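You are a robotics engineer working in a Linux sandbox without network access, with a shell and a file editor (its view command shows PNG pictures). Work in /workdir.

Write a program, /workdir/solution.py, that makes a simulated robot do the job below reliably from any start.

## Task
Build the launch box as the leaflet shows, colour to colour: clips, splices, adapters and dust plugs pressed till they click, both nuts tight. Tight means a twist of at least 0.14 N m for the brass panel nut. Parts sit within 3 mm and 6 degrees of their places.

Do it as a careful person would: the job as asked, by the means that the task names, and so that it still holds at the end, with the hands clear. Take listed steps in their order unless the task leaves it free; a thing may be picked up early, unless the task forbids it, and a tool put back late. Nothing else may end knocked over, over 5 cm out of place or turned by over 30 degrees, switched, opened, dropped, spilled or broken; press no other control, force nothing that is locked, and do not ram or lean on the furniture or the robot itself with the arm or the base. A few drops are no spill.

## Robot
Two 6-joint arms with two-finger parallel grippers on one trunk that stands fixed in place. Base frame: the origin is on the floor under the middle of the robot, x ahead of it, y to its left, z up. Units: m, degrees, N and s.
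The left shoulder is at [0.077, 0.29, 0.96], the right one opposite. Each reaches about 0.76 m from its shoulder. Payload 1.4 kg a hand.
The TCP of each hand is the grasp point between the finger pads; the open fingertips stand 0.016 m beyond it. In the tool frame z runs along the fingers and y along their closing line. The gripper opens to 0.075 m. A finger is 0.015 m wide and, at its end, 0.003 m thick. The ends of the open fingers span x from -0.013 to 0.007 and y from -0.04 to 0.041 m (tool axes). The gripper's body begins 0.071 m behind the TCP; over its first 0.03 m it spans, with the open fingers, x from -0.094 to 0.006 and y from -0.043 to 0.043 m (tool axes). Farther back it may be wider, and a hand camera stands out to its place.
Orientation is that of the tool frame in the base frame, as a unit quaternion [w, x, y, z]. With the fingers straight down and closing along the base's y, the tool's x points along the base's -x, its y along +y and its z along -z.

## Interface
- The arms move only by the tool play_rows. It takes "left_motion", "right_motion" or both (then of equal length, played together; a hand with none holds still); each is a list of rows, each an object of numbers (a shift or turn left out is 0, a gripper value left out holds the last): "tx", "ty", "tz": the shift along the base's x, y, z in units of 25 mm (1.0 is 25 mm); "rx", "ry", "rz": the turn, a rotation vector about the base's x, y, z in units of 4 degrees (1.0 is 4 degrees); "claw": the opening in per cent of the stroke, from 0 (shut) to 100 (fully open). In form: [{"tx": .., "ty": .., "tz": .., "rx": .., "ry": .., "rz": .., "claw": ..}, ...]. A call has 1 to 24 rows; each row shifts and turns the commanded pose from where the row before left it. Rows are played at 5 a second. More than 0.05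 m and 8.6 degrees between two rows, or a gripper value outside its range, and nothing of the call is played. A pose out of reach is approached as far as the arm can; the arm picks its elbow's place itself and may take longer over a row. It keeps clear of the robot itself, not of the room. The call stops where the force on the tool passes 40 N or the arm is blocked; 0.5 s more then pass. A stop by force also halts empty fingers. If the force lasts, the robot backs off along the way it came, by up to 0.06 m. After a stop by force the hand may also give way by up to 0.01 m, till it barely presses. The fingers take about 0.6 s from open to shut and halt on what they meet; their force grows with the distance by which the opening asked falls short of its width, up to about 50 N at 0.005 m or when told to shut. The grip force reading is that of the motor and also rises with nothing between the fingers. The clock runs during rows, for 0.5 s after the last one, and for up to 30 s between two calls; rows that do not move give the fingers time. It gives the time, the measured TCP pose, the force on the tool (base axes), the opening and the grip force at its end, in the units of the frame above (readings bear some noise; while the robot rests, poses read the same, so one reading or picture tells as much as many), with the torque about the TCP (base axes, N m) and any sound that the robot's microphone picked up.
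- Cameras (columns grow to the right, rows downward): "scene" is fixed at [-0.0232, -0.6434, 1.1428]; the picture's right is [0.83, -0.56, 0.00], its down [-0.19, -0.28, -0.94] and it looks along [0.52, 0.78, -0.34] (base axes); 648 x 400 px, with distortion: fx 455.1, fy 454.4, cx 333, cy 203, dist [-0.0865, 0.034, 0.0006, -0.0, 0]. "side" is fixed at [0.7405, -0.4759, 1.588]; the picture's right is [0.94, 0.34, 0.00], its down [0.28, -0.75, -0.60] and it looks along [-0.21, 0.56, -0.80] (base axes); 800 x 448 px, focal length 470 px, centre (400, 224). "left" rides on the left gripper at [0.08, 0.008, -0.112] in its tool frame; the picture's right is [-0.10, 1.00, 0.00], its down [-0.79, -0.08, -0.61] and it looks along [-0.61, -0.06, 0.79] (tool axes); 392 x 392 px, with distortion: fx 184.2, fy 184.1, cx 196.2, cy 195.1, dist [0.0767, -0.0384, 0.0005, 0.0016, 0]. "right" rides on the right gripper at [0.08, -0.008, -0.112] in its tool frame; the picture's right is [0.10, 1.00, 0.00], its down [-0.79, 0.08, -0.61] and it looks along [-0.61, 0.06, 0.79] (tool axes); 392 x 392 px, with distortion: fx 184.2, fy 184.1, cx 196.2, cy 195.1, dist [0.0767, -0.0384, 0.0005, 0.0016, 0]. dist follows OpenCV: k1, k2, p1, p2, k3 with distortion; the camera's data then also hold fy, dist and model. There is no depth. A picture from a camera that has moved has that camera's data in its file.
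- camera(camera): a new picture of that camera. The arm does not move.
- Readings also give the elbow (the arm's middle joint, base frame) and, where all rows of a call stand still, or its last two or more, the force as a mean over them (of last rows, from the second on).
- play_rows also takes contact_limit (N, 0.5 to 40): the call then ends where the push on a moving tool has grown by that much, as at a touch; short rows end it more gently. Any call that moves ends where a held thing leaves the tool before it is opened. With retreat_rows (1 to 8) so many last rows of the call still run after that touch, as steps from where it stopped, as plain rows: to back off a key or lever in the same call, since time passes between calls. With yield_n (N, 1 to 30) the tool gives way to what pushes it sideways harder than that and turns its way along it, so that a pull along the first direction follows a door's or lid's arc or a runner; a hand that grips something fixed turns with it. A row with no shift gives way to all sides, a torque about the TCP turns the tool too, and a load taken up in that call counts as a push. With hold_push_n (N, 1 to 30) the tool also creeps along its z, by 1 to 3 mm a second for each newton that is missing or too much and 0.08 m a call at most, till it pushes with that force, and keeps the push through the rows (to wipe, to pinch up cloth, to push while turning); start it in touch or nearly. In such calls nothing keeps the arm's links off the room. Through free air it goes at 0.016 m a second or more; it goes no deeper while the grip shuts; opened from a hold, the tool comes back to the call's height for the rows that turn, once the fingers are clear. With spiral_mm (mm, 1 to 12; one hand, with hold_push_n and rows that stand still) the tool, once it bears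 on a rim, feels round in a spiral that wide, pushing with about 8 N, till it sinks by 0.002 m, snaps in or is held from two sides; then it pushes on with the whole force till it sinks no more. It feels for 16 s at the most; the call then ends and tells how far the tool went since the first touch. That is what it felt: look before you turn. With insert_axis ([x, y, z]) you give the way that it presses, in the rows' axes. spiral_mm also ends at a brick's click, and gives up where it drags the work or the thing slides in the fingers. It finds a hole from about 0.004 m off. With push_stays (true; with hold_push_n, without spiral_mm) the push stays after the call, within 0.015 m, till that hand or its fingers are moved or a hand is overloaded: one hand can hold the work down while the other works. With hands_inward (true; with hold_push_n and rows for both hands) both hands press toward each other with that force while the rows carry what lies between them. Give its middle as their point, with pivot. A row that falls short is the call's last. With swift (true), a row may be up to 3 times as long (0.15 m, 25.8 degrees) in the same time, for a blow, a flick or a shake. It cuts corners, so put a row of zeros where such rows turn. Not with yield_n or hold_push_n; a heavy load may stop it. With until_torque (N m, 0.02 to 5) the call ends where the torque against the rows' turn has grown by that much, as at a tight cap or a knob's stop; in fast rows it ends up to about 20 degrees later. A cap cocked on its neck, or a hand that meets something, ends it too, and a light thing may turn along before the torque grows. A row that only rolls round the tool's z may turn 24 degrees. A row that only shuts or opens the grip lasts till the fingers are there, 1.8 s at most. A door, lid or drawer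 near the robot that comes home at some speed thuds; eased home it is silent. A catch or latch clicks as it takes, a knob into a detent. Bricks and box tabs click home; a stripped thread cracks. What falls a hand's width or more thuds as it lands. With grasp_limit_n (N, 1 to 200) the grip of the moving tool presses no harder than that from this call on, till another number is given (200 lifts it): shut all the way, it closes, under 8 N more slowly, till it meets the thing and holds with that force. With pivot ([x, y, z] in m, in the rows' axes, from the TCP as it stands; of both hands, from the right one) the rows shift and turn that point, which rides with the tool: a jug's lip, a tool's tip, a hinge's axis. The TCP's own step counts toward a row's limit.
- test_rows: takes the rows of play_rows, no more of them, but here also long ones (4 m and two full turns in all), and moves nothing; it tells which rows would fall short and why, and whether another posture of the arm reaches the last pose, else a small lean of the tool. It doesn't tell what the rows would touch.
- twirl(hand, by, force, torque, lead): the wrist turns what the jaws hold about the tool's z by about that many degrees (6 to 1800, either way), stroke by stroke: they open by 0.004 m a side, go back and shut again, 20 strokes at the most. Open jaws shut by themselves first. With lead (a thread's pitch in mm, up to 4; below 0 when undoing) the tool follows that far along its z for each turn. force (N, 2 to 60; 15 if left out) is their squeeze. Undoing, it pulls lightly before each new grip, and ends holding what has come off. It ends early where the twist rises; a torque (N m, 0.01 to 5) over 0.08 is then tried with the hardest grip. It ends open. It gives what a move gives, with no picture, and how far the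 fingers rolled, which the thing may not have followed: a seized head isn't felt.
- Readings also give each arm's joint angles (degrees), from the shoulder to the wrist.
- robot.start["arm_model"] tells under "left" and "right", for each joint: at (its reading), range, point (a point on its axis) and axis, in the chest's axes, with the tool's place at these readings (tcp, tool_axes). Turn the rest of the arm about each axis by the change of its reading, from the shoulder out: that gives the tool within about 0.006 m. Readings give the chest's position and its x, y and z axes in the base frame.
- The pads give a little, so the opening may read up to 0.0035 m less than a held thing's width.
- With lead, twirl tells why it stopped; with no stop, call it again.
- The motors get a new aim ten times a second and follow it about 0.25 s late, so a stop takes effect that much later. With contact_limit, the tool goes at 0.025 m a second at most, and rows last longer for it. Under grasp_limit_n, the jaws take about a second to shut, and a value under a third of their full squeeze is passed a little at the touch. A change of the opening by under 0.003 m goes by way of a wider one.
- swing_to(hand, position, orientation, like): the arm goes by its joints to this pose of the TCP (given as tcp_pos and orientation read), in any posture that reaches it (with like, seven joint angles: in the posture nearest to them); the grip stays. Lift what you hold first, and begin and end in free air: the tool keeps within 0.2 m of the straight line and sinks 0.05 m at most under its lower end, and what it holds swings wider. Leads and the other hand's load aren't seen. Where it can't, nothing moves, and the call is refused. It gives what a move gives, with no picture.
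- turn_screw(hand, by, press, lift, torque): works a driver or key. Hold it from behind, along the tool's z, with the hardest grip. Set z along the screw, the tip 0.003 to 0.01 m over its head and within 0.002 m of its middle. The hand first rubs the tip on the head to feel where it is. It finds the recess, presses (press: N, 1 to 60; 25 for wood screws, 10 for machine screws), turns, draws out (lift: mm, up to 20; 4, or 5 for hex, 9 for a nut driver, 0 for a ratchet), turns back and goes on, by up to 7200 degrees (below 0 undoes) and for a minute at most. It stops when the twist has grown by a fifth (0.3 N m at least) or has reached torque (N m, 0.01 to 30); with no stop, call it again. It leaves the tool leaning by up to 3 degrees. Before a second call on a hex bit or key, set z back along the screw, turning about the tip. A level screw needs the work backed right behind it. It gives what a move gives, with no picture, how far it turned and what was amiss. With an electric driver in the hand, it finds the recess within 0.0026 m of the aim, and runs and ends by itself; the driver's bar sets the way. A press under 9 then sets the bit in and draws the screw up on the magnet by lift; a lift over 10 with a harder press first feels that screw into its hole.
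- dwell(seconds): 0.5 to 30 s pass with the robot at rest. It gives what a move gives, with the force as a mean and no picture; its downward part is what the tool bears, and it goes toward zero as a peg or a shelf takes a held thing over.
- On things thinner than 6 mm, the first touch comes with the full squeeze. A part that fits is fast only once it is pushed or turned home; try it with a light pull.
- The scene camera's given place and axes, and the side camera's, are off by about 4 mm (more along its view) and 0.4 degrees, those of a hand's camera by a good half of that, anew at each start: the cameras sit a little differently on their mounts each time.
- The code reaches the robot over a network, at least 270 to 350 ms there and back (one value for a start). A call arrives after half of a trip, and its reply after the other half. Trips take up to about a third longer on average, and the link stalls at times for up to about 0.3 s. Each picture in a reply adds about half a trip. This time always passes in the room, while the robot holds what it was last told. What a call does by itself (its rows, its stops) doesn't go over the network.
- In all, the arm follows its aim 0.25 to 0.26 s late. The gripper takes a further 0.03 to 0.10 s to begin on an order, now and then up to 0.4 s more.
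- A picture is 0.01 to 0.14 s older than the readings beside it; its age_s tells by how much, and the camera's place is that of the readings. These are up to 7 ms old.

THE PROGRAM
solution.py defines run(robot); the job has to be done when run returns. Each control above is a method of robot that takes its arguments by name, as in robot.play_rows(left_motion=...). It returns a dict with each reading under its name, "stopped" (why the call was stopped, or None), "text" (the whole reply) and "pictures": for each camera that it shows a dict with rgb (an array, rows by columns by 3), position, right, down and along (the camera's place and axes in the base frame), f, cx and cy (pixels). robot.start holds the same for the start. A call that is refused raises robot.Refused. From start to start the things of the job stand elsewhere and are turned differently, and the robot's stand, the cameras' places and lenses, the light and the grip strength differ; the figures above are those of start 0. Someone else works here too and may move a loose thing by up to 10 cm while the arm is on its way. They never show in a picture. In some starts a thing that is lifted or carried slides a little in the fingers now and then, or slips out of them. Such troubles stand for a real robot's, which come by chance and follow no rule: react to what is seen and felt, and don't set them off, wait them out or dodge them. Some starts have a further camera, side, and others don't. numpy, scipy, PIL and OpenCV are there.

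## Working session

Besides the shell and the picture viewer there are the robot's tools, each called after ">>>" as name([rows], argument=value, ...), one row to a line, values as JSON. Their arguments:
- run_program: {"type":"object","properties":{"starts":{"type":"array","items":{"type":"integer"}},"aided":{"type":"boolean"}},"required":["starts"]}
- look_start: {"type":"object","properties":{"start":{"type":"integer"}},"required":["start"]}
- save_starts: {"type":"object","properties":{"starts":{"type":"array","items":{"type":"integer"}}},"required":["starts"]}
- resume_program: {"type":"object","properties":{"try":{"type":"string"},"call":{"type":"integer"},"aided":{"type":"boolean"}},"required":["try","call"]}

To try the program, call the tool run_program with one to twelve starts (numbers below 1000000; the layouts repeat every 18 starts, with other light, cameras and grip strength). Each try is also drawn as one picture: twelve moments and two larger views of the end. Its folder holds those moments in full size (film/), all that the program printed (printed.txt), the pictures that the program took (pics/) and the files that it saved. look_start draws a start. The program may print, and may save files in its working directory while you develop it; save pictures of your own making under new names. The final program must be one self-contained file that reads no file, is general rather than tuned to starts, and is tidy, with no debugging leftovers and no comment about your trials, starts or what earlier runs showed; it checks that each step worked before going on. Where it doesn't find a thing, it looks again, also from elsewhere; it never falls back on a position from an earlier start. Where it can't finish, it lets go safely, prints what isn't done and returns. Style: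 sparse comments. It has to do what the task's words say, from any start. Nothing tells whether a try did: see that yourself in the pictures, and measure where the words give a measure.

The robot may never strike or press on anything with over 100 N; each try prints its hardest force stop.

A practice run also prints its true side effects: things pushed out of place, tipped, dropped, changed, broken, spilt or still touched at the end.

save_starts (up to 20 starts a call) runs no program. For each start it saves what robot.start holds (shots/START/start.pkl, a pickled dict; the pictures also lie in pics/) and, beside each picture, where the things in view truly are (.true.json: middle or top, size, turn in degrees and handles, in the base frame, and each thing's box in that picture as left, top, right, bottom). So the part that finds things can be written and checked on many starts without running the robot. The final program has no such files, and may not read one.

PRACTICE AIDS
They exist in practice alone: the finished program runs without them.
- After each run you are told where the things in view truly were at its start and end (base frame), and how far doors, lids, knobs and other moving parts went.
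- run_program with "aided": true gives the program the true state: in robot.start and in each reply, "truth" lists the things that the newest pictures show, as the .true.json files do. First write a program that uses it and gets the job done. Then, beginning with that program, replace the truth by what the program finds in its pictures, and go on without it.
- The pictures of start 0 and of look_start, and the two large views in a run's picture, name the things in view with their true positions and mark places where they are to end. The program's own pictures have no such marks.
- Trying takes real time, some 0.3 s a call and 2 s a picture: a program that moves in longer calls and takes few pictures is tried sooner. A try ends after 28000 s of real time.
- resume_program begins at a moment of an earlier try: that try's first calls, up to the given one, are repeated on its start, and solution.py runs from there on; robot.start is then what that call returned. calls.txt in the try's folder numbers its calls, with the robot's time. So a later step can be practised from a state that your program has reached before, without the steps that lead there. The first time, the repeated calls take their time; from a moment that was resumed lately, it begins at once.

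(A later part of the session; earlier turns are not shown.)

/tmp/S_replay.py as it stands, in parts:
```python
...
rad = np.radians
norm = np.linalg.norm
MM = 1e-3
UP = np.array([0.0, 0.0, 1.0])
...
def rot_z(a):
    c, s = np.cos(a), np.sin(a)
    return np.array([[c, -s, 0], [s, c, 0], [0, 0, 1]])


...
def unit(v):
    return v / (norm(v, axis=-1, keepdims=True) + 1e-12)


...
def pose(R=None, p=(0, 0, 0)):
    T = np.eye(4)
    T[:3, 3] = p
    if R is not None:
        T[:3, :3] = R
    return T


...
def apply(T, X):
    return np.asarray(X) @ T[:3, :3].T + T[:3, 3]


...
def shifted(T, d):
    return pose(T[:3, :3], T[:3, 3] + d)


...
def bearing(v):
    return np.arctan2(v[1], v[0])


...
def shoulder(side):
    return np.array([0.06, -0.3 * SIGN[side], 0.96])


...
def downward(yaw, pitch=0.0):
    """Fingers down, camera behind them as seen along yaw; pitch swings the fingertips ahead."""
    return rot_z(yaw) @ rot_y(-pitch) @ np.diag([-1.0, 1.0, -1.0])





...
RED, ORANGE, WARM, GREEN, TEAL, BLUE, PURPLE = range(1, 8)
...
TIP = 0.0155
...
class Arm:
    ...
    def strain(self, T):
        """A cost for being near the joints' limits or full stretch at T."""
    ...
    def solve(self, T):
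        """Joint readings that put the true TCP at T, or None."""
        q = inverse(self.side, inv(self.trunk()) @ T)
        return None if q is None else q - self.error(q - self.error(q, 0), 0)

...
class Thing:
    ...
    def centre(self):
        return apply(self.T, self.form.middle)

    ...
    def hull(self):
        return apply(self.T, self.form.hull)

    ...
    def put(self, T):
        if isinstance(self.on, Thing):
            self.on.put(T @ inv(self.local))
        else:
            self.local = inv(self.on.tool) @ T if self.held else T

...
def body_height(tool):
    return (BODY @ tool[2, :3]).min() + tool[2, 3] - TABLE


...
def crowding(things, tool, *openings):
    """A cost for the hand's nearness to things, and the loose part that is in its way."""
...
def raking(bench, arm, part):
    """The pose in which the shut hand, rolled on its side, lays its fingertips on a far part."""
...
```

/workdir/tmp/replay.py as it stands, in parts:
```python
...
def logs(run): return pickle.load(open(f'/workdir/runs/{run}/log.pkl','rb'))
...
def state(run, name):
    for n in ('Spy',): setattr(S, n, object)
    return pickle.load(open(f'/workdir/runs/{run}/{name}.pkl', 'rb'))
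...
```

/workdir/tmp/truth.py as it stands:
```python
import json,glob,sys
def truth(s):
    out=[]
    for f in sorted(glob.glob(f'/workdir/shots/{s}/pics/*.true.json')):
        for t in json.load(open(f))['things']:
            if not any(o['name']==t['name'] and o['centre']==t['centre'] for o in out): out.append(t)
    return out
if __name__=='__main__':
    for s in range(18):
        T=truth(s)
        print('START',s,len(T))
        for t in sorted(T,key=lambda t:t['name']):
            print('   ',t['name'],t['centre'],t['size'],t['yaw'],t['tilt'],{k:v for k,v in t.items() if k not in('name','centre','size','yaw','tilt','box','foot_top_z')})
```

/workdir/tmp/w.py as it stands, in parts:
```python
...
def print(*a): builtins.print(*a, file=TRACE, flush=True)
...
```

View /workdir/tmp/a.png

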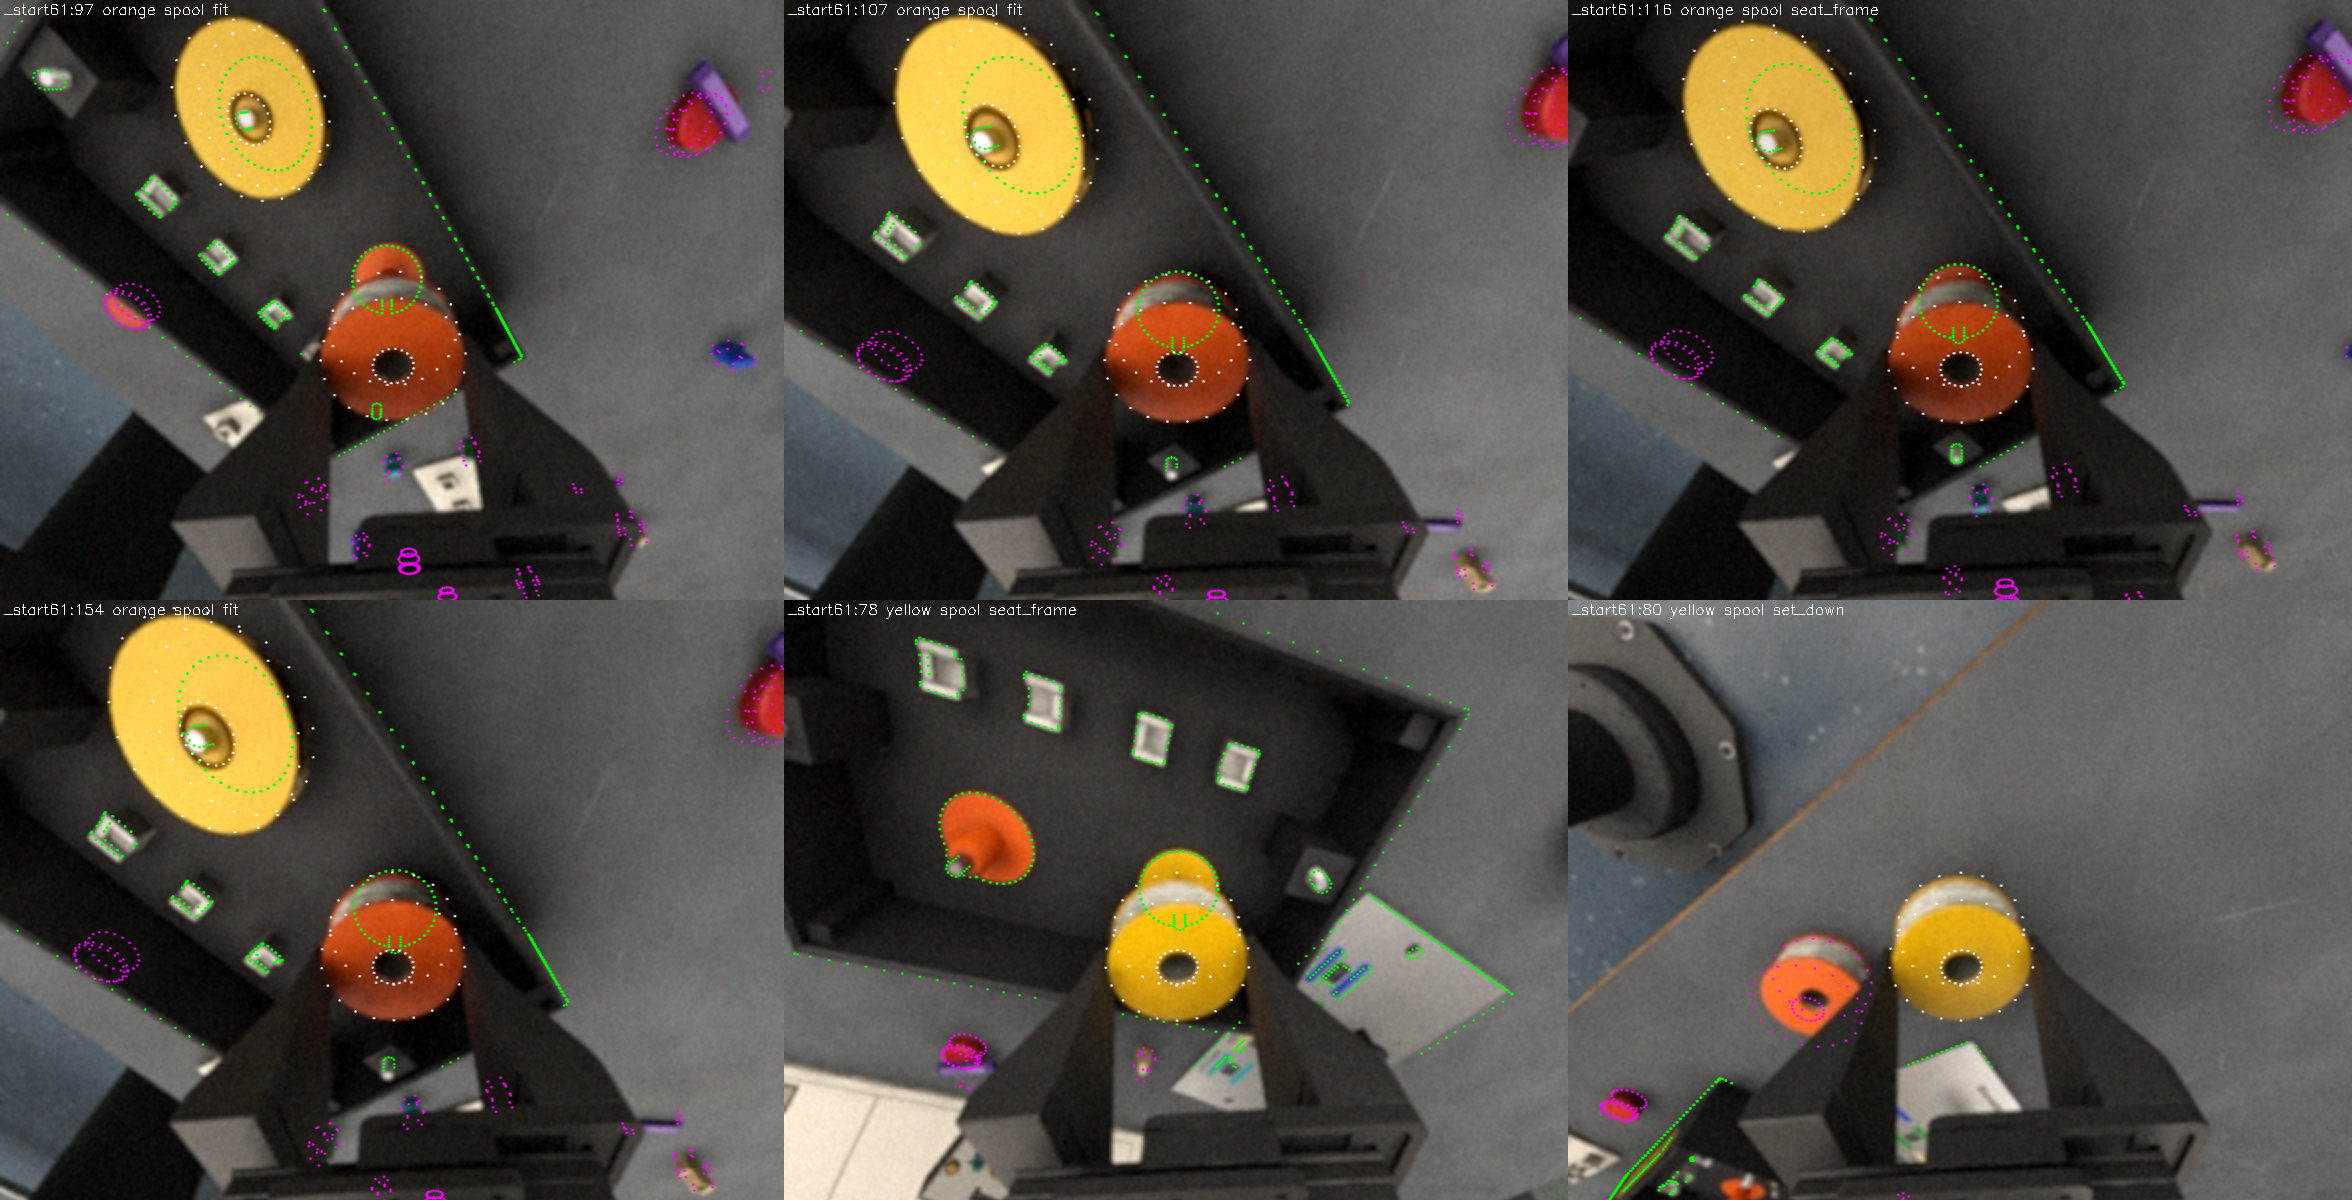

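```bash
cd /workdir/tmp; python3 - <<'E'
from replay import *
for run,a,b in (('035_start99',1360,1470),('035_start117',1180,1420)):
    L=logs(run)
    for i,l in enumerate(L):
        if a<=l['n']<=b:
            tr=[t for t in l['truth'] or [] if 'beige' in t['name'] and 'plug' in t['name']]
            tip=apply(l['tool'],[0,0,TIP]); base=shoulder(l['h'])
            print(i,'#%d'%l['n'],l['h'],l['tag'].split()[-1],'tip',(tip*1e3).round(1),'r %.0f'%(norm((tip-base)[:2])*1e3),'J3 %.1f'%np.degrees(l['q'][2]),' '.join('(%.0f,%.0f,%.0f y%.0f t%.0f)'%(*np.array(t['centre'])*1e3,t['yaw'],t['tilt']) for t in tr))
E
grep -n "beige dust" -A45 ../runs/035_start117/trace.txt | grep -v inspect | cut -c1-120 | head -40; cat t94.py; cat plan_rake.py
```

```text
310 #1362 left look_at tip [665.9  33.9 896.8] r 662 J3 45.7 (727,5,750 y53 t0)
311 #1364 left look_at tip [682.3  26.8 823.3] r 680 J3 47.3 (727,5,750 y53 t0)
312 #1366 left sight tip [733.1  13.6 787.3] r 732 J3 29.7 (727,5,750 y53 t0)
313 #1372 left sight tip [732.5   9.4 770.1] r 733 J3 27.7 (727,5,750 y53 t0)
314 #1386 left ti tip [731.2   9.9 762.5] r 731 J3 28.6 (746,-3,745 y88 t102)
315 #1393 left look_at tip [456.3 324.2 882.9] r 397 J3 76.8 (746,-3,745 y88 t102)
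316 #1395 left look_at tip [665.8  31.4 898.4] r 663 J3 45.7 (746,-3,745 y88 t102)
317 #1397 left look_at tip [678.5  25.2 826.9] r 677 J3 48.0 (746,-3,745 y88 t102)
318 #1399 left sight tip [747.4  -1.5 768.3] r 751 J3 33.4 (746,-3,745 y88 t102)
319 #1403 left sight tip [751.4   0.1 760.7] r 754 J3 34.6 (746,-3,745 y88 t102)
320 #1410 left look_at tip [671.5  30.6 875.8] r 668 J3 44.1 (746,-3,745 y88 t102)
321 #1412 left look_at tip [684.2  25.1 822.1] r 682 J3 44.5 (746,-3,745 y88 t102)
322 #1416 left sight tip [743.2  -0.3 770.9] r 746 J3 35.2 (746,-3,745 y88 t102)
323 #1419 left sight tip [748.3   0.7 761.2] r 751 J3 36.3 (746,-3,745 y88 t102)
324 #1428 left look_at tip [669.3  32.9 873.7] r 665 J3 45.5 (746,-3,745 y88 t102)
325 #1430 left look_at tip [682.1  26.9 820.7] r 679 J3 46.3 (746,-3,745 y88 t102)
326 #1432 left sight tip [745.3  -2.1 767.2] r 749 J3 35.0 (746,-3,745 y88 t102)
327 #1435 left sight tip [750.9   0.8 760.7] r 753 J3 37.1 (746,-3,745 y88 t102)
328 #1444 left look_at tip [673.8  33.1 874. ] r 669 J3 43.8 (747,-2,745 y87 t102)
329 #1446 left look_at tip [685.9  27.6 825. ] r 683 J3 45.1 (747,-2,745 y87 t102)
330 #1450 left sight tip [748.8  -1.9 770.6] r 752 J3 32.5 (747,-2,745 y87 t102)
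331 #1455 left sight tip [751.2   1.5 756.7] r 753 J3 36.1 (747,-2,745 y87 t102)
332 #1462 left look_at tip [673.9  31.5 874.8] r 670 J3 43.9 (747,-2,745 y86 t102)
333 #1464 left look_at tip [684.9  26.5 819. ] r 682 J3 44.1 (747,-2,745 y86 t102)
334 #1468 left sight tip [750.2  -1.2 774.7] r 753 J3 32.5 (747,-2,745 y86 t102)
266 #1185 right take tip [737.9 -76.6 756.8] r 714 J3 32.0 (727,5,750 y53 t0)
267 #1188 right set_down tip [402.4  14.  801.6] r 465 J3 131.2 (727,5,750 y53 t0)
268 #1197 left look_at tip [455.7  66.2 810.5] r 460 J3 68.5 (727,5,750 y53 t0)
269 #1199 left look_at tip [438.2  11.  825.5] r 476 J3 87.0 (727,5,750 y53 t0)
270 #1201 left sight tip [399.1  12.6 785.5] r 445 J3 78.9 (727,5,750 y53 t0)
271 #1203 left sight tip [395.6  10.3 758.8] r 443 J3 81.0 (727,5,750 y53 t0)
272 #1208 left take tip [396.9  14.1 752.6] r 442 J3 81.4 (727,5,750 y53 t0)
273 #1212 left fit tip [423.9 300.3 843.8] r 364 J3 101.3 (727,5,750 y53 t0)
274 #1214 left seat_frame tip [423.9 303.2 825.9] r 364 J3 104.4 (727,5,750 y53 t0)
275 #1219 left seat_frame tip [423.5 302.8 823.5] r 364 J3 104.8 (727,5,750 y53 t0)
276 #1224 left seat_frame tip [423.5 302.  822.9] r 363 J3 104.8 (727,5,750 y53 t0)
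277 #1230 left fit tip [421.1 302.3 814.1] r 361 J3 104.8 (727,5,750 y53 t0)
278 #1236 left look_at tip [668.1  32.  898.5] r 665 J3 43.3 (727,5,750 y53 t0)
279 #1238 left look_at tip [683.5  24.3 831.5] r 682 J3 45.6 (727,5,750 y53 t0)
280 #1240 left sight tip [727.1   5.4 789.5] r 729 J3 28.9 (727,5,750 y53 t0)
281 #1248 left sight tip [730.4  10.1 768.4] r 730 J3 31.2 (727,5,750 y53 t0)
282 #1262 left look_at tip [450.3 240.8 884.4] r 395 J3 76.9 (742,13,746 y-167 t93)
283 #1264 left look_at tip [663.1  36.1 897.8] r 658 J3 49.8 (742,13,746 y-167 t93)
284 #1266 left look_at tip [677.5  28.8 826.8] r 674 J3 50.9 (742,13,746 y-167 t93)
285 #1268 left sight tip [747.3  13.  772.6] r 745 J3 36.9 (742,13,746 y-167 t93)
286 #1272 left sight tip [751.6  14.8 760.3] r 748 J3 37.2 (742,13,746 y-167 t93)
287 #1279 left look_at tip [667.5  45.3 880. ] r 659 J3 52.1 (743,13,746 y-167 t93)
288 #1281 left look_at tip [678.6  40.6 825.3] r 671 J3 53.8 (743,13,746 y-167 t93)
289 #1283 left sight tip [749.1  12.2 775.1] r 747 J3 36.2 (743,13,746 y-167 t93)
290 #1286 left sight tip [753.1  14.7 757.6] r 750 J3 35.0 (743,13,746 y-167 t93)
291 #1295 left look_at tip [666.4  48.3 875.6] r 657 J3 52.0 (742,14,746 y-168 t93)
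292 #1300 right look_at tip [629.1 -17.8 920.7] r 635 J3 56.1 (742,14,746 y-168 t93)
293 #1302 right look_at tip [676.2   5.2 815. ] r 688 J3 33.2 (742,14,746 y-168 t93)
294 #1307 left sight tip [752.   24.1 771.9] r 745 J3 36.6 (742,14,746 y-168 t93)
295 #1310 left sight tip [749.9  18.  761.3] r 745 J3 35.7 (742,14,746 y-168 t93)
296 #1318 left look_at tip [664.7  47.4 874.2] r 655 J3 52.5 (742,14,746 y-168 t93)
297 #1323 right look_at tip [631.6 -16.5 919.1] r 638 J3 55.2 (742,14,746 y-168 t93)
298 #1325 right look_at tip [680.6   8.2 821.2] r 693 J3 29.6 (742,14,746 y-168 t93)
299 #1332 left sight tip [752.1  23.9 772.4] r 745 J3 36.9 (742,14,746 y-168 t93)
300 #1335 left sight tip [749.4  17.4 758.6] r 745 J3 34.5 (742,14,746 y-168 t93)
301 #1346 left look_at tip [666.7  48.  877.2] r 657 J3 52.2 (742,15,746 y-168 t93)
302 #1348 left look_at tip [679.8  42.8 822.6] r 671 J3 53.1 (742,15,746 y-168 t93)
303 #1350 left sight tip [750.2  14.  773.8] r 747 J3 35.4 (742,15,746 y-168 t93)
304 #1355 left sight tip [752.   15.2 759.5] r 748 J3 37.9 (742,15,746 y-168 t93)
305 #1364 left look_at tip [667.   49.4 877.6] r 657 J3 51.9 (742,15,746 y-168 t93)
306 #1366 left look_at tip [681.3  43.6 826.3] r 672 J3 53.0 (742,15,746 y-168 t93)
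307 #1372 left sight tip [751.8  15.8 777.3] r 748 J3 35.8 (742,15,746 y-168 t93)
308 #1375 left sight tip [752.2  17.3 759.7] r 748 J3 37.8 (742,15,746 y-168 t93)
309 #1381 left look_at tip [665.4  43.9 876.3] r 657 J3 52.2 (742,15,746 y-169 t93)
310 #1386 right look_at tip [628.9 -13.8 919.9] r 637 J3 55.5 (742,15,746 y-169 t93)
311 #1388 right look_at tip [675.7   7.8 813.3] r 688 J3 33.4 (742,15,746 y-169 t93)
312 #1393 left sight tip [751.4  22.1 772.4] r 745 J3 36.3 (742,15,746 y-169 t93)
313 #1398 left sight tip [752.4  16.1 760.7] r 748 J3 27.8 (742,15,746 y-169 t93)
314 #1406 left look_at tip [666.1  44.2 875.9] r 658 J3 51.3 (740,20,746 y-174 t93)
315 #1408 left look_at tip [677.7  39.6 823.5] r 670 J3 53.6 (740,20,746 y-174 t93)
316 #1410 left sight tip [748.1  18.3 774.5] r 744 J3 39.0 (740,20,746 y-174 t93)
317 #1413 left sight tip [753.2  20.3 759.2] r 748 J3 38.7 (740,20,746 y-174 t93)
318 #1420 left look_at tip [665.6  53.9 877. ] r 654 J3 53.8 (740,22,746 y-175 t93)
232: 1875 #1234 do beige dust plug
234-            -> True plug/3(725,13,0.0 y61 t0)
235- 1881 #1238  shift plug/3(725,13,0.0 y61 t0)
236- 1881 #1238   take left plug/3(725,13,0.0 y61 t0) G(c11.9 p59 o27)
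237-  ! 1255 play_rows stopped in row 1 (left hand): the held thing left the tool; the commanded pose is now the measure
238-Trying again: the left arm stopped: stopped in row 1 (left hand): the held thing left the tool; the commanded pose i
239: 1906 #1258 do beige dust plug
240- 1906 #1258  bring_case 
241- 1906 #1258   locate case/None(459,286,0.0 y-91 t0)
243-            -> True plug/3(745,19,0.0 y-171 t94)
244- 1917 #1266  shift plug/3(745,19,0.0 y-171 t94)
245- 1917 #1266   rake plug/3(745,19,0.0 y-171 t94)
247-            -> True plug/3(743,20,0.0 y-171 t94)
248- 1938 #1281  shift plug/3(743,20,0.0 y-171 t94)
249- 1938 #1281   rake plug/3(743,20,0.0 y-171 t94)
251-            -> True plug/3(749,20,0.0 y-167 t94)
252- 1976 #1302  shift plug/3(749,20,0.0 y-167 t94)
253- 1976 #1302   rake plug/3(749,20,0.0 y-167 t94)
255-            -> True plug/3(748,20,0.0 y-168 t94)
256- 2024 #1325  shift plug/3(748,20,0.0 y-168 t94)
257- 2024 #1325   rake plug/3(748,20,0.0 y-168 t94)
259-            -> True plug/3(747,20,0.0 y-173 t94)
260- 2060 #1348  shift plug/3(747,20,0.0 y-173 t94)
261- 2060 #1348   rake plug/3(747,20,0.0 y-173 t94)
263-            -> True plug/3(747,20,0.0 y-172 t94)
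264- 2085 #1366  shift plug/3(747,20,0.0 y-172 t94)
265- 2085 #1366   rake plug/3(747,20,0.0 y-172 t94)
267-            -> True plug/3(746,20,0.0 y-166 t94)
268- 2123 #1388  shift plug/3(746,20,0.0 y-166 t94)
269- 2123 #1388   rake plug/3(746,20,0.0 y-166 t94)
271-            -> True plug/3(743,26,0.0 y-177 t94)
272- 2157 #1408  shift plug/3(743,26,0.0 y-177 t94)
273- 2157 #1408   rake plug/3(743,26,0.0 y-177 t94)
275-            -> True plug/3(741,28,0.0 y-178 t94)
276- 2178 #1422  shift plug/3(741,28,0.0 y-178 t94)
277- 2178 #1422   rake plug/3(741,28,0.0 y-178 t94)
278-Trying again: the plug does not get within reach.
279: 2196 #1434 do beige dust plug
280- 2196 #1434  bring_case 
281- 2196 #1434   locate case/None(458,286,0.0 y-91 t0)
from replay import *
import time
job=state('033_start45','tr_1276'); b=job.bench
p=[p for p in b.loose if p.hue==WARM][0]; p.failed=[]
for T in (p.T, state('033_start45','st_1294').bench.loose[-1].T):
  p.local=T
  for arm in (job.left,job.right):
    t=time.process_time(); g=grasps(b,arm,p,40); print(len(g),time.process_time()-t)
    try:
        T=raking(b,arm,p); print(arm.side,'pitch %.0f'%np.degrees(np.arccos(-T[2,2])),'strain %.1f low %.1f'%(arm.strain(T),body_height(T)*1e3),'tip-part',((apply(T,[0,0,TIP])-p.T[:3,3])*1e3).round(1),np.degrees(arm.solve(T)).round(0))
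    except Trouble as t: print(t)
def PLAN(job):
    job.persist(job.survey); b = job.bench
    far = lambda p: min(norm((p.centre - a.base)[:2]) for a in (job.left, job.right))
    for part in sorted(b.loose, key=far)[::-1][:2]:
        hue, c = part.hue, part.centre
        print('FAR', brief(part), far(part))
        for k in range(3):
            try:
                job.recover()
                part = min([p for p in b.loose if p.hue == hue], key=lambda p: norm(p.centre - c))
                if not job.inspect(part): continue
                print('   reach %.3f' % far(part), 'best', [min([g.cost for g in grasps(b, a, part, 3)], default=None) for a in (job.left, job.right)])
                if far(part) < 0.69 or k == 2: break
                job.rake(part); job.active.look()
            except Trouble as t: print('Trouble', t)
_land = Job.land
def land(job, arm, goal):
    out = _land(job, arm, goal); print('         land', out, (gap(goal, arm.tool)[:3] * 1e3), 'F', arm.force); arm.look(); return out
Job.land = land
_rise = Job.rise
def rise(job, arm, *a):
    print('         rise from', apply(arm.tool, [0, 0, TIP]) * 1e3, 'F', arm.force); arm.look(); _rise(job, arm, *a)
Job.rise = rise
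```

```bash
cd /workdir/tmp; ls ../runs/035_start99/*.pkl ../runs/035_start117/*.pkl | tail -50 | tr '\n' ' '; cat > t97.py <<'E'
from replay import *
job=state('035_start99','st_1540'); b=job.bench
p=[p for p in b.loose if p.hue==WARM][0]; p.put(shifted(p.T,np.array([.751,.003,p.centre[2]])-p.centre)); p.put(shifted(p.T,-UP*p.lift))
arm=job.left; part=p
out, others = unit((part.centre - arm.base) * [1, 1, 0]), [t for t in b.things if t is not part]
top = np.r_[part.centre[:2], part.hull[:, 2].max()]
print(top, np.degrees(job.rig.x[:6]), job.rig.x[24:27]*1e3)
for pitch in range(50,67,2):
  for roll in (-90,90):
    row=[]
    for beyond in np.arange(0,16,3)*MM:
        R = downward(bearing(out), rad(pitch)) @ rot_z(rad(roll))
        tool = pose(R, top + beyond * (out - 0.4 * UP) - R @ [0, 0, TIP] + 2 * MM * UP)
        q=arm.solve(tool)
        row.append('%5.1f b%3.0f J3 %3.0f c%.0f'%(arm.strain(tool), body_height(tool)*1e3, np.nan if q is None else np.degrees(q[2]), crowding(others, tool, 0.0)[0]))
    print(pitch,roll,' | '.join(row))
T=raking(b,arm,p); print(np.degrees(np.arccos(-T[2,2])), apply(T,[0,0,TIP])*1e3, np.degrees(arm.solve(T)))
E
python3 t97.py
```

```text
../runs/035_start117/st_1234.pkl ../runs/035_start117/st_1258.pkl ../runs/035_start117/st_1434.pkl ../runs/035_start117/st_1543.pkl ../runs/035_start117/st_188.pkl ../runs/035_start117/st_222.pkl ../runs/035_start117/st_247.pkl ../runs/035_start117/st_315.pkl ../runs/035_start117/st_371.pkl ../runs/035_start117/st_405.pkl ../runs/035_start117/st_475.pkl ../runs/035_start117/st_559.pkl ../runs/035_start117/st_692.pkl ../runs/035_start117/st_825.pkl ../runs/035_start117/st_854.pkl ../runs/035_start117/st_931.pkl ../runs/035_start117/tr_1256.pkl ../runs/035_start117/tr_1434.pkl ../runs/035_start99/log.pkl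 ../runs/035_start99/st_1076.pkl ../runs/035_start99/st_1202.pkl ../runs/035_start99/st_1260.pkl ../runs/035_start99/st_1280.pkl ../runs/035_start99/st_1360.pkl ../runs/035_start99/st_1389.pkl ../runs/035_start99/st_1540.pkl ../runs/035_start99/st_1708.pkl ../runs/035_start99/st_184.pkl ../runs/035_start99/st_1910.pkl ../runs/035_start99/st_2073.pkl ../runs/035_start99/st_2173.pkl ../runs/035_start99/st_220.pkl ../runs/035_start99/st_257.pkl ../runs/035_start99/st_342.pkl ../runs/035_start99/st_405.pkl ../runs/035_start99/st_445.pkl ../runs/035_start99/st_520.pkl ../runs/035_start99/st_589.pkl ../runs/035_start99/st_709.pkl ../runs/035_start99/st_733.pkl ../runs/035_start99/st_860.pkl ../runs/035_start99/st_919.pkl ../runs/035_start99/st_987.pkl ../runs/035_start99/tr_1277.pkl ../runs/035_start99/tr_1386.pkl ../runs/035_start99/tr_1540.pkl ../runs/035_start99/tr_1708.pkl ../runs/035_start99/tr_1910.pkl ../runs/035_start99/tr_2073.pkl ../runs/035_start99/tr_729.pkl [0.75 0.   0.75] [ 0.29  0.07  0.03 -0.05 -0.39 -2.47] [ 1.07  1.88 -3.14]
50 -90   inf b 30 J3 nan c0 |   inf b 29 J3 nan c0 |   inf b 28 J3 nan c0 |   inf b 26 J3 nan c0 |   inf b 25 J3 nan c0 |   inf b 24 J3 nan c0
50 90   inf b 30 J3 nan c0 |   inf b 29 J3 nan c0 |   inf b 28 J3 nan c0 |   inf b 26 J3 nan c0 |   inf b 25 J3 nan c0 |   inf b 24 J3 nan c0
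52 -90   inf b 27 J3 nan c0 |   inf b 25 J3 nan c0 |   inf b 24 J3 nan c0 |   inf b 23 J3 nan c0 |   inf b 22 J3 nan c0 |   inf b 21 J3 nan c0
52 90   inf b 27 J3 nan c0 |   inf b 25 J3 nan c0 |   inf b 24 J3 nan c0 |   inf b 23 J3 nan c0 |   inf b 22 J3 nan c0 |   inf b 21 J3 nan c0
54 -90   inf b 23 J3 nan c0 |   inf b 22 J3 nan c0 |   inf b 21 J3 nan c0 |   inf b 20 J3 nan c0 |   inf b 19 J3 nan c0 |   inf b 17 J3 nan c0
54 90   inf b 23 J3 nan c0 |   inf b 22 J3 nan c0 |   inf b 21 J3 nan c0 |   inf b 20 J3 nan c0 |   inf b 19 J3 nan c0 |   inf b 17 J3 nan c0
56 -90   inf b 20 J3 nan c0 |   inf b 19 J3 nan c0 |   inf b 18 J3 nan c0 |   inf b 17 J3 nan c0 |   inf b 15 J3 nan c0 |   inf b 14 J3 nan c0
56 90   inf b 20 J3 nan c0 |   inf b 19 J3 nan c0 |   inf b 18 J3 nan c0 |   inf b 17 J3 nan c0 |   inf b 15 J3 nan c0 |   inf b 14 J3 nan c0
58 -90   inf b 17 J3 nan c0 |   inf b 16 J3 nan c0 |   inf b 15 J3 nan c0 |   inf b 13 J3 nan c0 |   inf b 12 J3 nan c0 |   inf b 11 J3 nan c0
58 90   inf b 17 J3 nan c0 |   inf b 16 J3 nan c0 |   inf b 15 J3 nan c0 |   inf b 13 J3 nan c0 |   inf b 12 J3 nan c0 |   inf b 11 J3 nan c0
60 -90   inf b 14 J3 nan c0 |   inf b 12 J3 nan c0 |   inf b 11 J3 nan c0 |   inf b 10 J3 nan c0 |   inf b  9 J3 nan c0 |   inf b  8 J3 nan c0
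60 90   inf b 14 J3 nan c0 |   inf b 12 J3 nan c0 |   inf b 11 J3 nan c0 |   inf b 10 J3 nan c0 |   inf b  9 J3 nan c0 |   inf b  8 J3 nan c0
62 -90   7.2 b 10 J3  23 c0 |   inf b  9 J3 nan c0 |   inf b  8 J3 nan c0 |   inf b  7 J3 nan c0 |   inf b  6 J3 nan c0 |   inf b  4 J3 nan c0
62 90   8.1 b 10 J3  22 c0 |   inf b  9 J3 nan c0 |   inf b  8 J3 nan c0 |   inf b  7 J3 nan c0 |   inf b  6 J3 nan c0 |   inf b  4 J3 nan c0
64 -90   4.0 b  7 J3  29 c0 |   8.7 b  6 J3  22 c0 |   inf b  5 J3 nan c0 |   inf b  4 J3 nan c0 |   inf b  2 J3 nan c0 |   inf b  1 J3 nan c0
64 90   4.3 b  7 J3  28 c1 |   inf b  6 J3  21 c2 |   inf b  5 J3 nan c3 |   inf b  4 J3 nan c2 |   inf b  2 J3 nan c0 |   inf b  1 J3 nan c0
66 -90   3.0 b  4 J3  32 c0 |   4.9 b  3 J3  27 c0 |   inf b  1 J3  18 c0 |   inf b  0 J3 nan c0 |   inf b -1 J3 nan c0 |   inf b -2 J3 nan c0
66 90   3.1 b  4 J3  32 c5 |   5.3 b  3 J3  26 c36 |   inf b  1 J3 nan c35 |   inf b  0 J3 nan c2 |   inf b -1 J3 nan c0 |   inf b -2 J3 nan c0
64.0 [751.     3.   752.76] [-19.5   93.03  28.72  -6.11   4.14 -85.95]
```

```bash
cd /workdir; cat tmp/truth.py | head -20; grep -h -A2 -E "take (left|right) .* p(5[5-9]|6[0-9]) " runs/03[345]_start*/trace.txt | grep -v -E "^--|set_down" | cut -c1-130 | head -70; grep -h -E "FAR|reach|land|rake|Trouble" runs/034_start*/trace.txt | cut -c1-140 | head -80
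```

```text
import json,glob,sys
def truth(s):
    out=[]
    for f in sorted(glob.glob(f'/workdir/shots/{s}/pics/*.true.json')):
        for t in json.load(open(f))['things']:
            if not any(o['name']==t['name'] and o['centre']==t['centre'] for o in out): out.append(t)
    return out
if __name__=='__main__':
    for s in range(18):
        T=truth(s)
        print('START',s,len(T))
        for t in sorted(T,key=lambda t:t['name']):
            print('   ',t['name'],t['centre'],t['size'],t['yaw'],t['tilt'],{k:v for k,v in t.items() if k not in('name','centre','size','yaw','tilt','box','foot_top_z')})
 1501 #931   take right adapter/3(703,9,0.0 y85 t0) G(c7.3 p56 o32)
             -> width 12.4 grip [-0.    2.71 -0.39  0.79  0.   -0.  ]
  697 #485   take left panel/None(743,488,0.0 y-90 t0) G(c11.1 p58 o75)
            weak panel 0.61 pic 144
             -> width 65.8 grip [-0.13 -1.75  4.4   0.    2.58 -2.87]
 1843 #1188   take right plug/4(735,-77,0.0 y70 t0) G(c8.4 p56 o27)
             -> width 4.9 grip [-1.07 -0.   -0.83  0.   -0.28  0.  ]
 1937 #1252   take left plug/3(731,9,0.0 y59 t0) G(c16.6 p58 o31)
Trying again: the fingers have missed the plug.
 1970 #1279 do beige dust plug
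  678 #479   take left panel/None(744,488,0.0 y-90 t0) G(c12.1 p58 o75)
             -> width 65.3 grip [ 0.07 -0.09  0.59  0.43 -0.15 -0.46]
 1776 #1166   take right plug/4(740,-79,0.0 y72 t0) G(c17.7 p58 o26)
             -> width 5.0 grip [0.03 0.   0.83 0.   0.52 0.  ]
 1881 #1238   take left plug/3(725,13,0.0 y61 t0) G(c11.9 p59 o27)
  ! 1255 play_rows stopped in row 1 (left hand): the held thing left the tool; the commanded pose is now the measured one []
Trying again: the left arm stopped: stopped in row 1 (left hand): the held thing left the tool; the commanded pose is now the meas
 2234 #1457   take left plug/3(715,27,0.0 y-163 t94) G(c18.2 p55 o26)
             -> width 9.8 grip [-4.49  0.   -0.6  -0.   -0.06  0.  ]
 1464 #910   take right adapter/3(705,9,0.0 y85 t0) G(c8.4 p58 o32)
             -> width 12.2 grip [ 0.   -1.46  0.22 -0.57 -0.   -0.  ]
  768 #524   take left panel/None(743,487,0.0 y-90 t0) G(c11.1 p59 o75)
             -> width 65.4 grip [-0.23 -0.18  0.17 -0.67  0.35  0.39]
 1971 #1266   take right plug/4(739,-79,0.0 y72 t0) G(c17.2 p58 o26)
Trying again: the fingers do not get down beside the plug.
 1989 #1280 do green dust plug
 2013 #1290   take right plug/4(737,-80,0.0 y71 t0) G(c22.0 p58 o26)
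             -> width 4.8 grip [-1.88  0.    0.2   0.   -0.1   0.  ]
 2121 #1364   take left plug/3(729,10,0.0 y57 t0) G(c17.8 p60 o29)
Trying again: the fingers have missed the plug.
 2152 #1389 do beige dust plug
 3203 #2100   take left plug/3(722,19,0.0 y67 t103) G(c13.0 p55 o27)
             -> width 11.1 grip [-0.   -1.52 -1.32 -0.85  0.    0.  ]
FAR plug/3(708,6,7.4 y0 t0) 0.7109837503535039
   reach 0.471 best [np.float64(0.9392996491934098), np.float64(0.27397365855530714)]
FAR adapter/6(712,-75,-0.2 y0 t0) 0.6901072201208083
   reach 0.692 best [None, np.float64(6.385315847677601)]
  185 #102 rake adapter/6(714,-73,0.0 y53 t0)
         land True [0.47 3.32 4.34] F [-0.3  0.1  2.2]
   reach 0.673 best [None, np.float64(2.7319470975679447)]
FAR adapter/3(679,-21,-1.2 y0 t0) 0.6788631436598788
   reach 0.680 best [np.float64(9.580631558850198), np.float64(3.2506316019452384)]
FAR nut/3(672,-102,0.6 y0 t0) 0.6430997472469522
   reach 0.641 best [None, np.float64(1.93441637487805)]
FAR plug/3(732,10,-0.9 y0 t0) 0.7316564618694741
   reach 0.731 best [None, None]
  149 #81 rake plug/3(730,9,0.0 y57 t0)
         land True [ 0.04 -0.32  1.18] F [-2.1  1.   2.4]
   reach 0.716 best [np.float64(24.352962875019447), None]
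  175 #102 rake plug/3(719,18,0.0 y55 t103)
Trouble the plug lies out of reach
   reach 0.719 best [np.float64(26.872676540405433), None]
FAR plug/4(735,-81,0.0 y0 t0) 0.7093983910012744
   reach 0.716 best [None, np.float64(20.89656550402975)]
  215 #127 rake plug/4(741,-80,0.0 y73 t0)
         land True [0.25 0.77 0.94] F [-15.   -4.    4.4]
   reach 0.691 best [None, np.float64(15.85111929736352)]
FAR clip/1(706,77,0.5 y0 t0) 0.6837635125280491
   reach 0.685 best [None, None]
FAR plug/4(698,-111,0.7 y0 t0) 0.6652340743886311
   reach 0.669 best [None, np.float64(3.4254079509023425)]
FAR nut/3(722,-181,1.3 y0 t0) 0.6720489807043843
   reach 0.675 best [None, np.float64(2.998054902960359)]
FAR plug/5(650,-260,0.9 y0 t0) 0.5913494890363113
   reach 0.593 best [None, np.float64(2.845051753852601)]
FAR plug/3(731,10,-0.0 y0 t0) 0.7307142027427227
   reach 0.731 best [None, None]
  178 #103 rake plug/3(730,9,0.0 y55 t0)
         land True [ 1.02 -0.66  3.73] F [ 3.1 -1.2  0.5]
   reach 0.711 best [np.float64(20.956897205434732), None]
  201 #121 rake plug/3(714,21,0.0 y54 t103)
Trouble the plug lies out of reach
   reach 0.714 best [np.float64(21.38897535192533), None]
FAR plug/4(734,-80,1.2 y0 t0) 0.7089342079056975
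   reach 0.712 best [None, np.float64(14.788502511241674)]
  238 #144 rake plug/4(737,-80,0.0 y70 t0)
         land True [0.36 0.91 3.62] F [-4.6 -0.6  2.4]
   reach 0.691 best [None, np.float64(15.514611064799848)]
```

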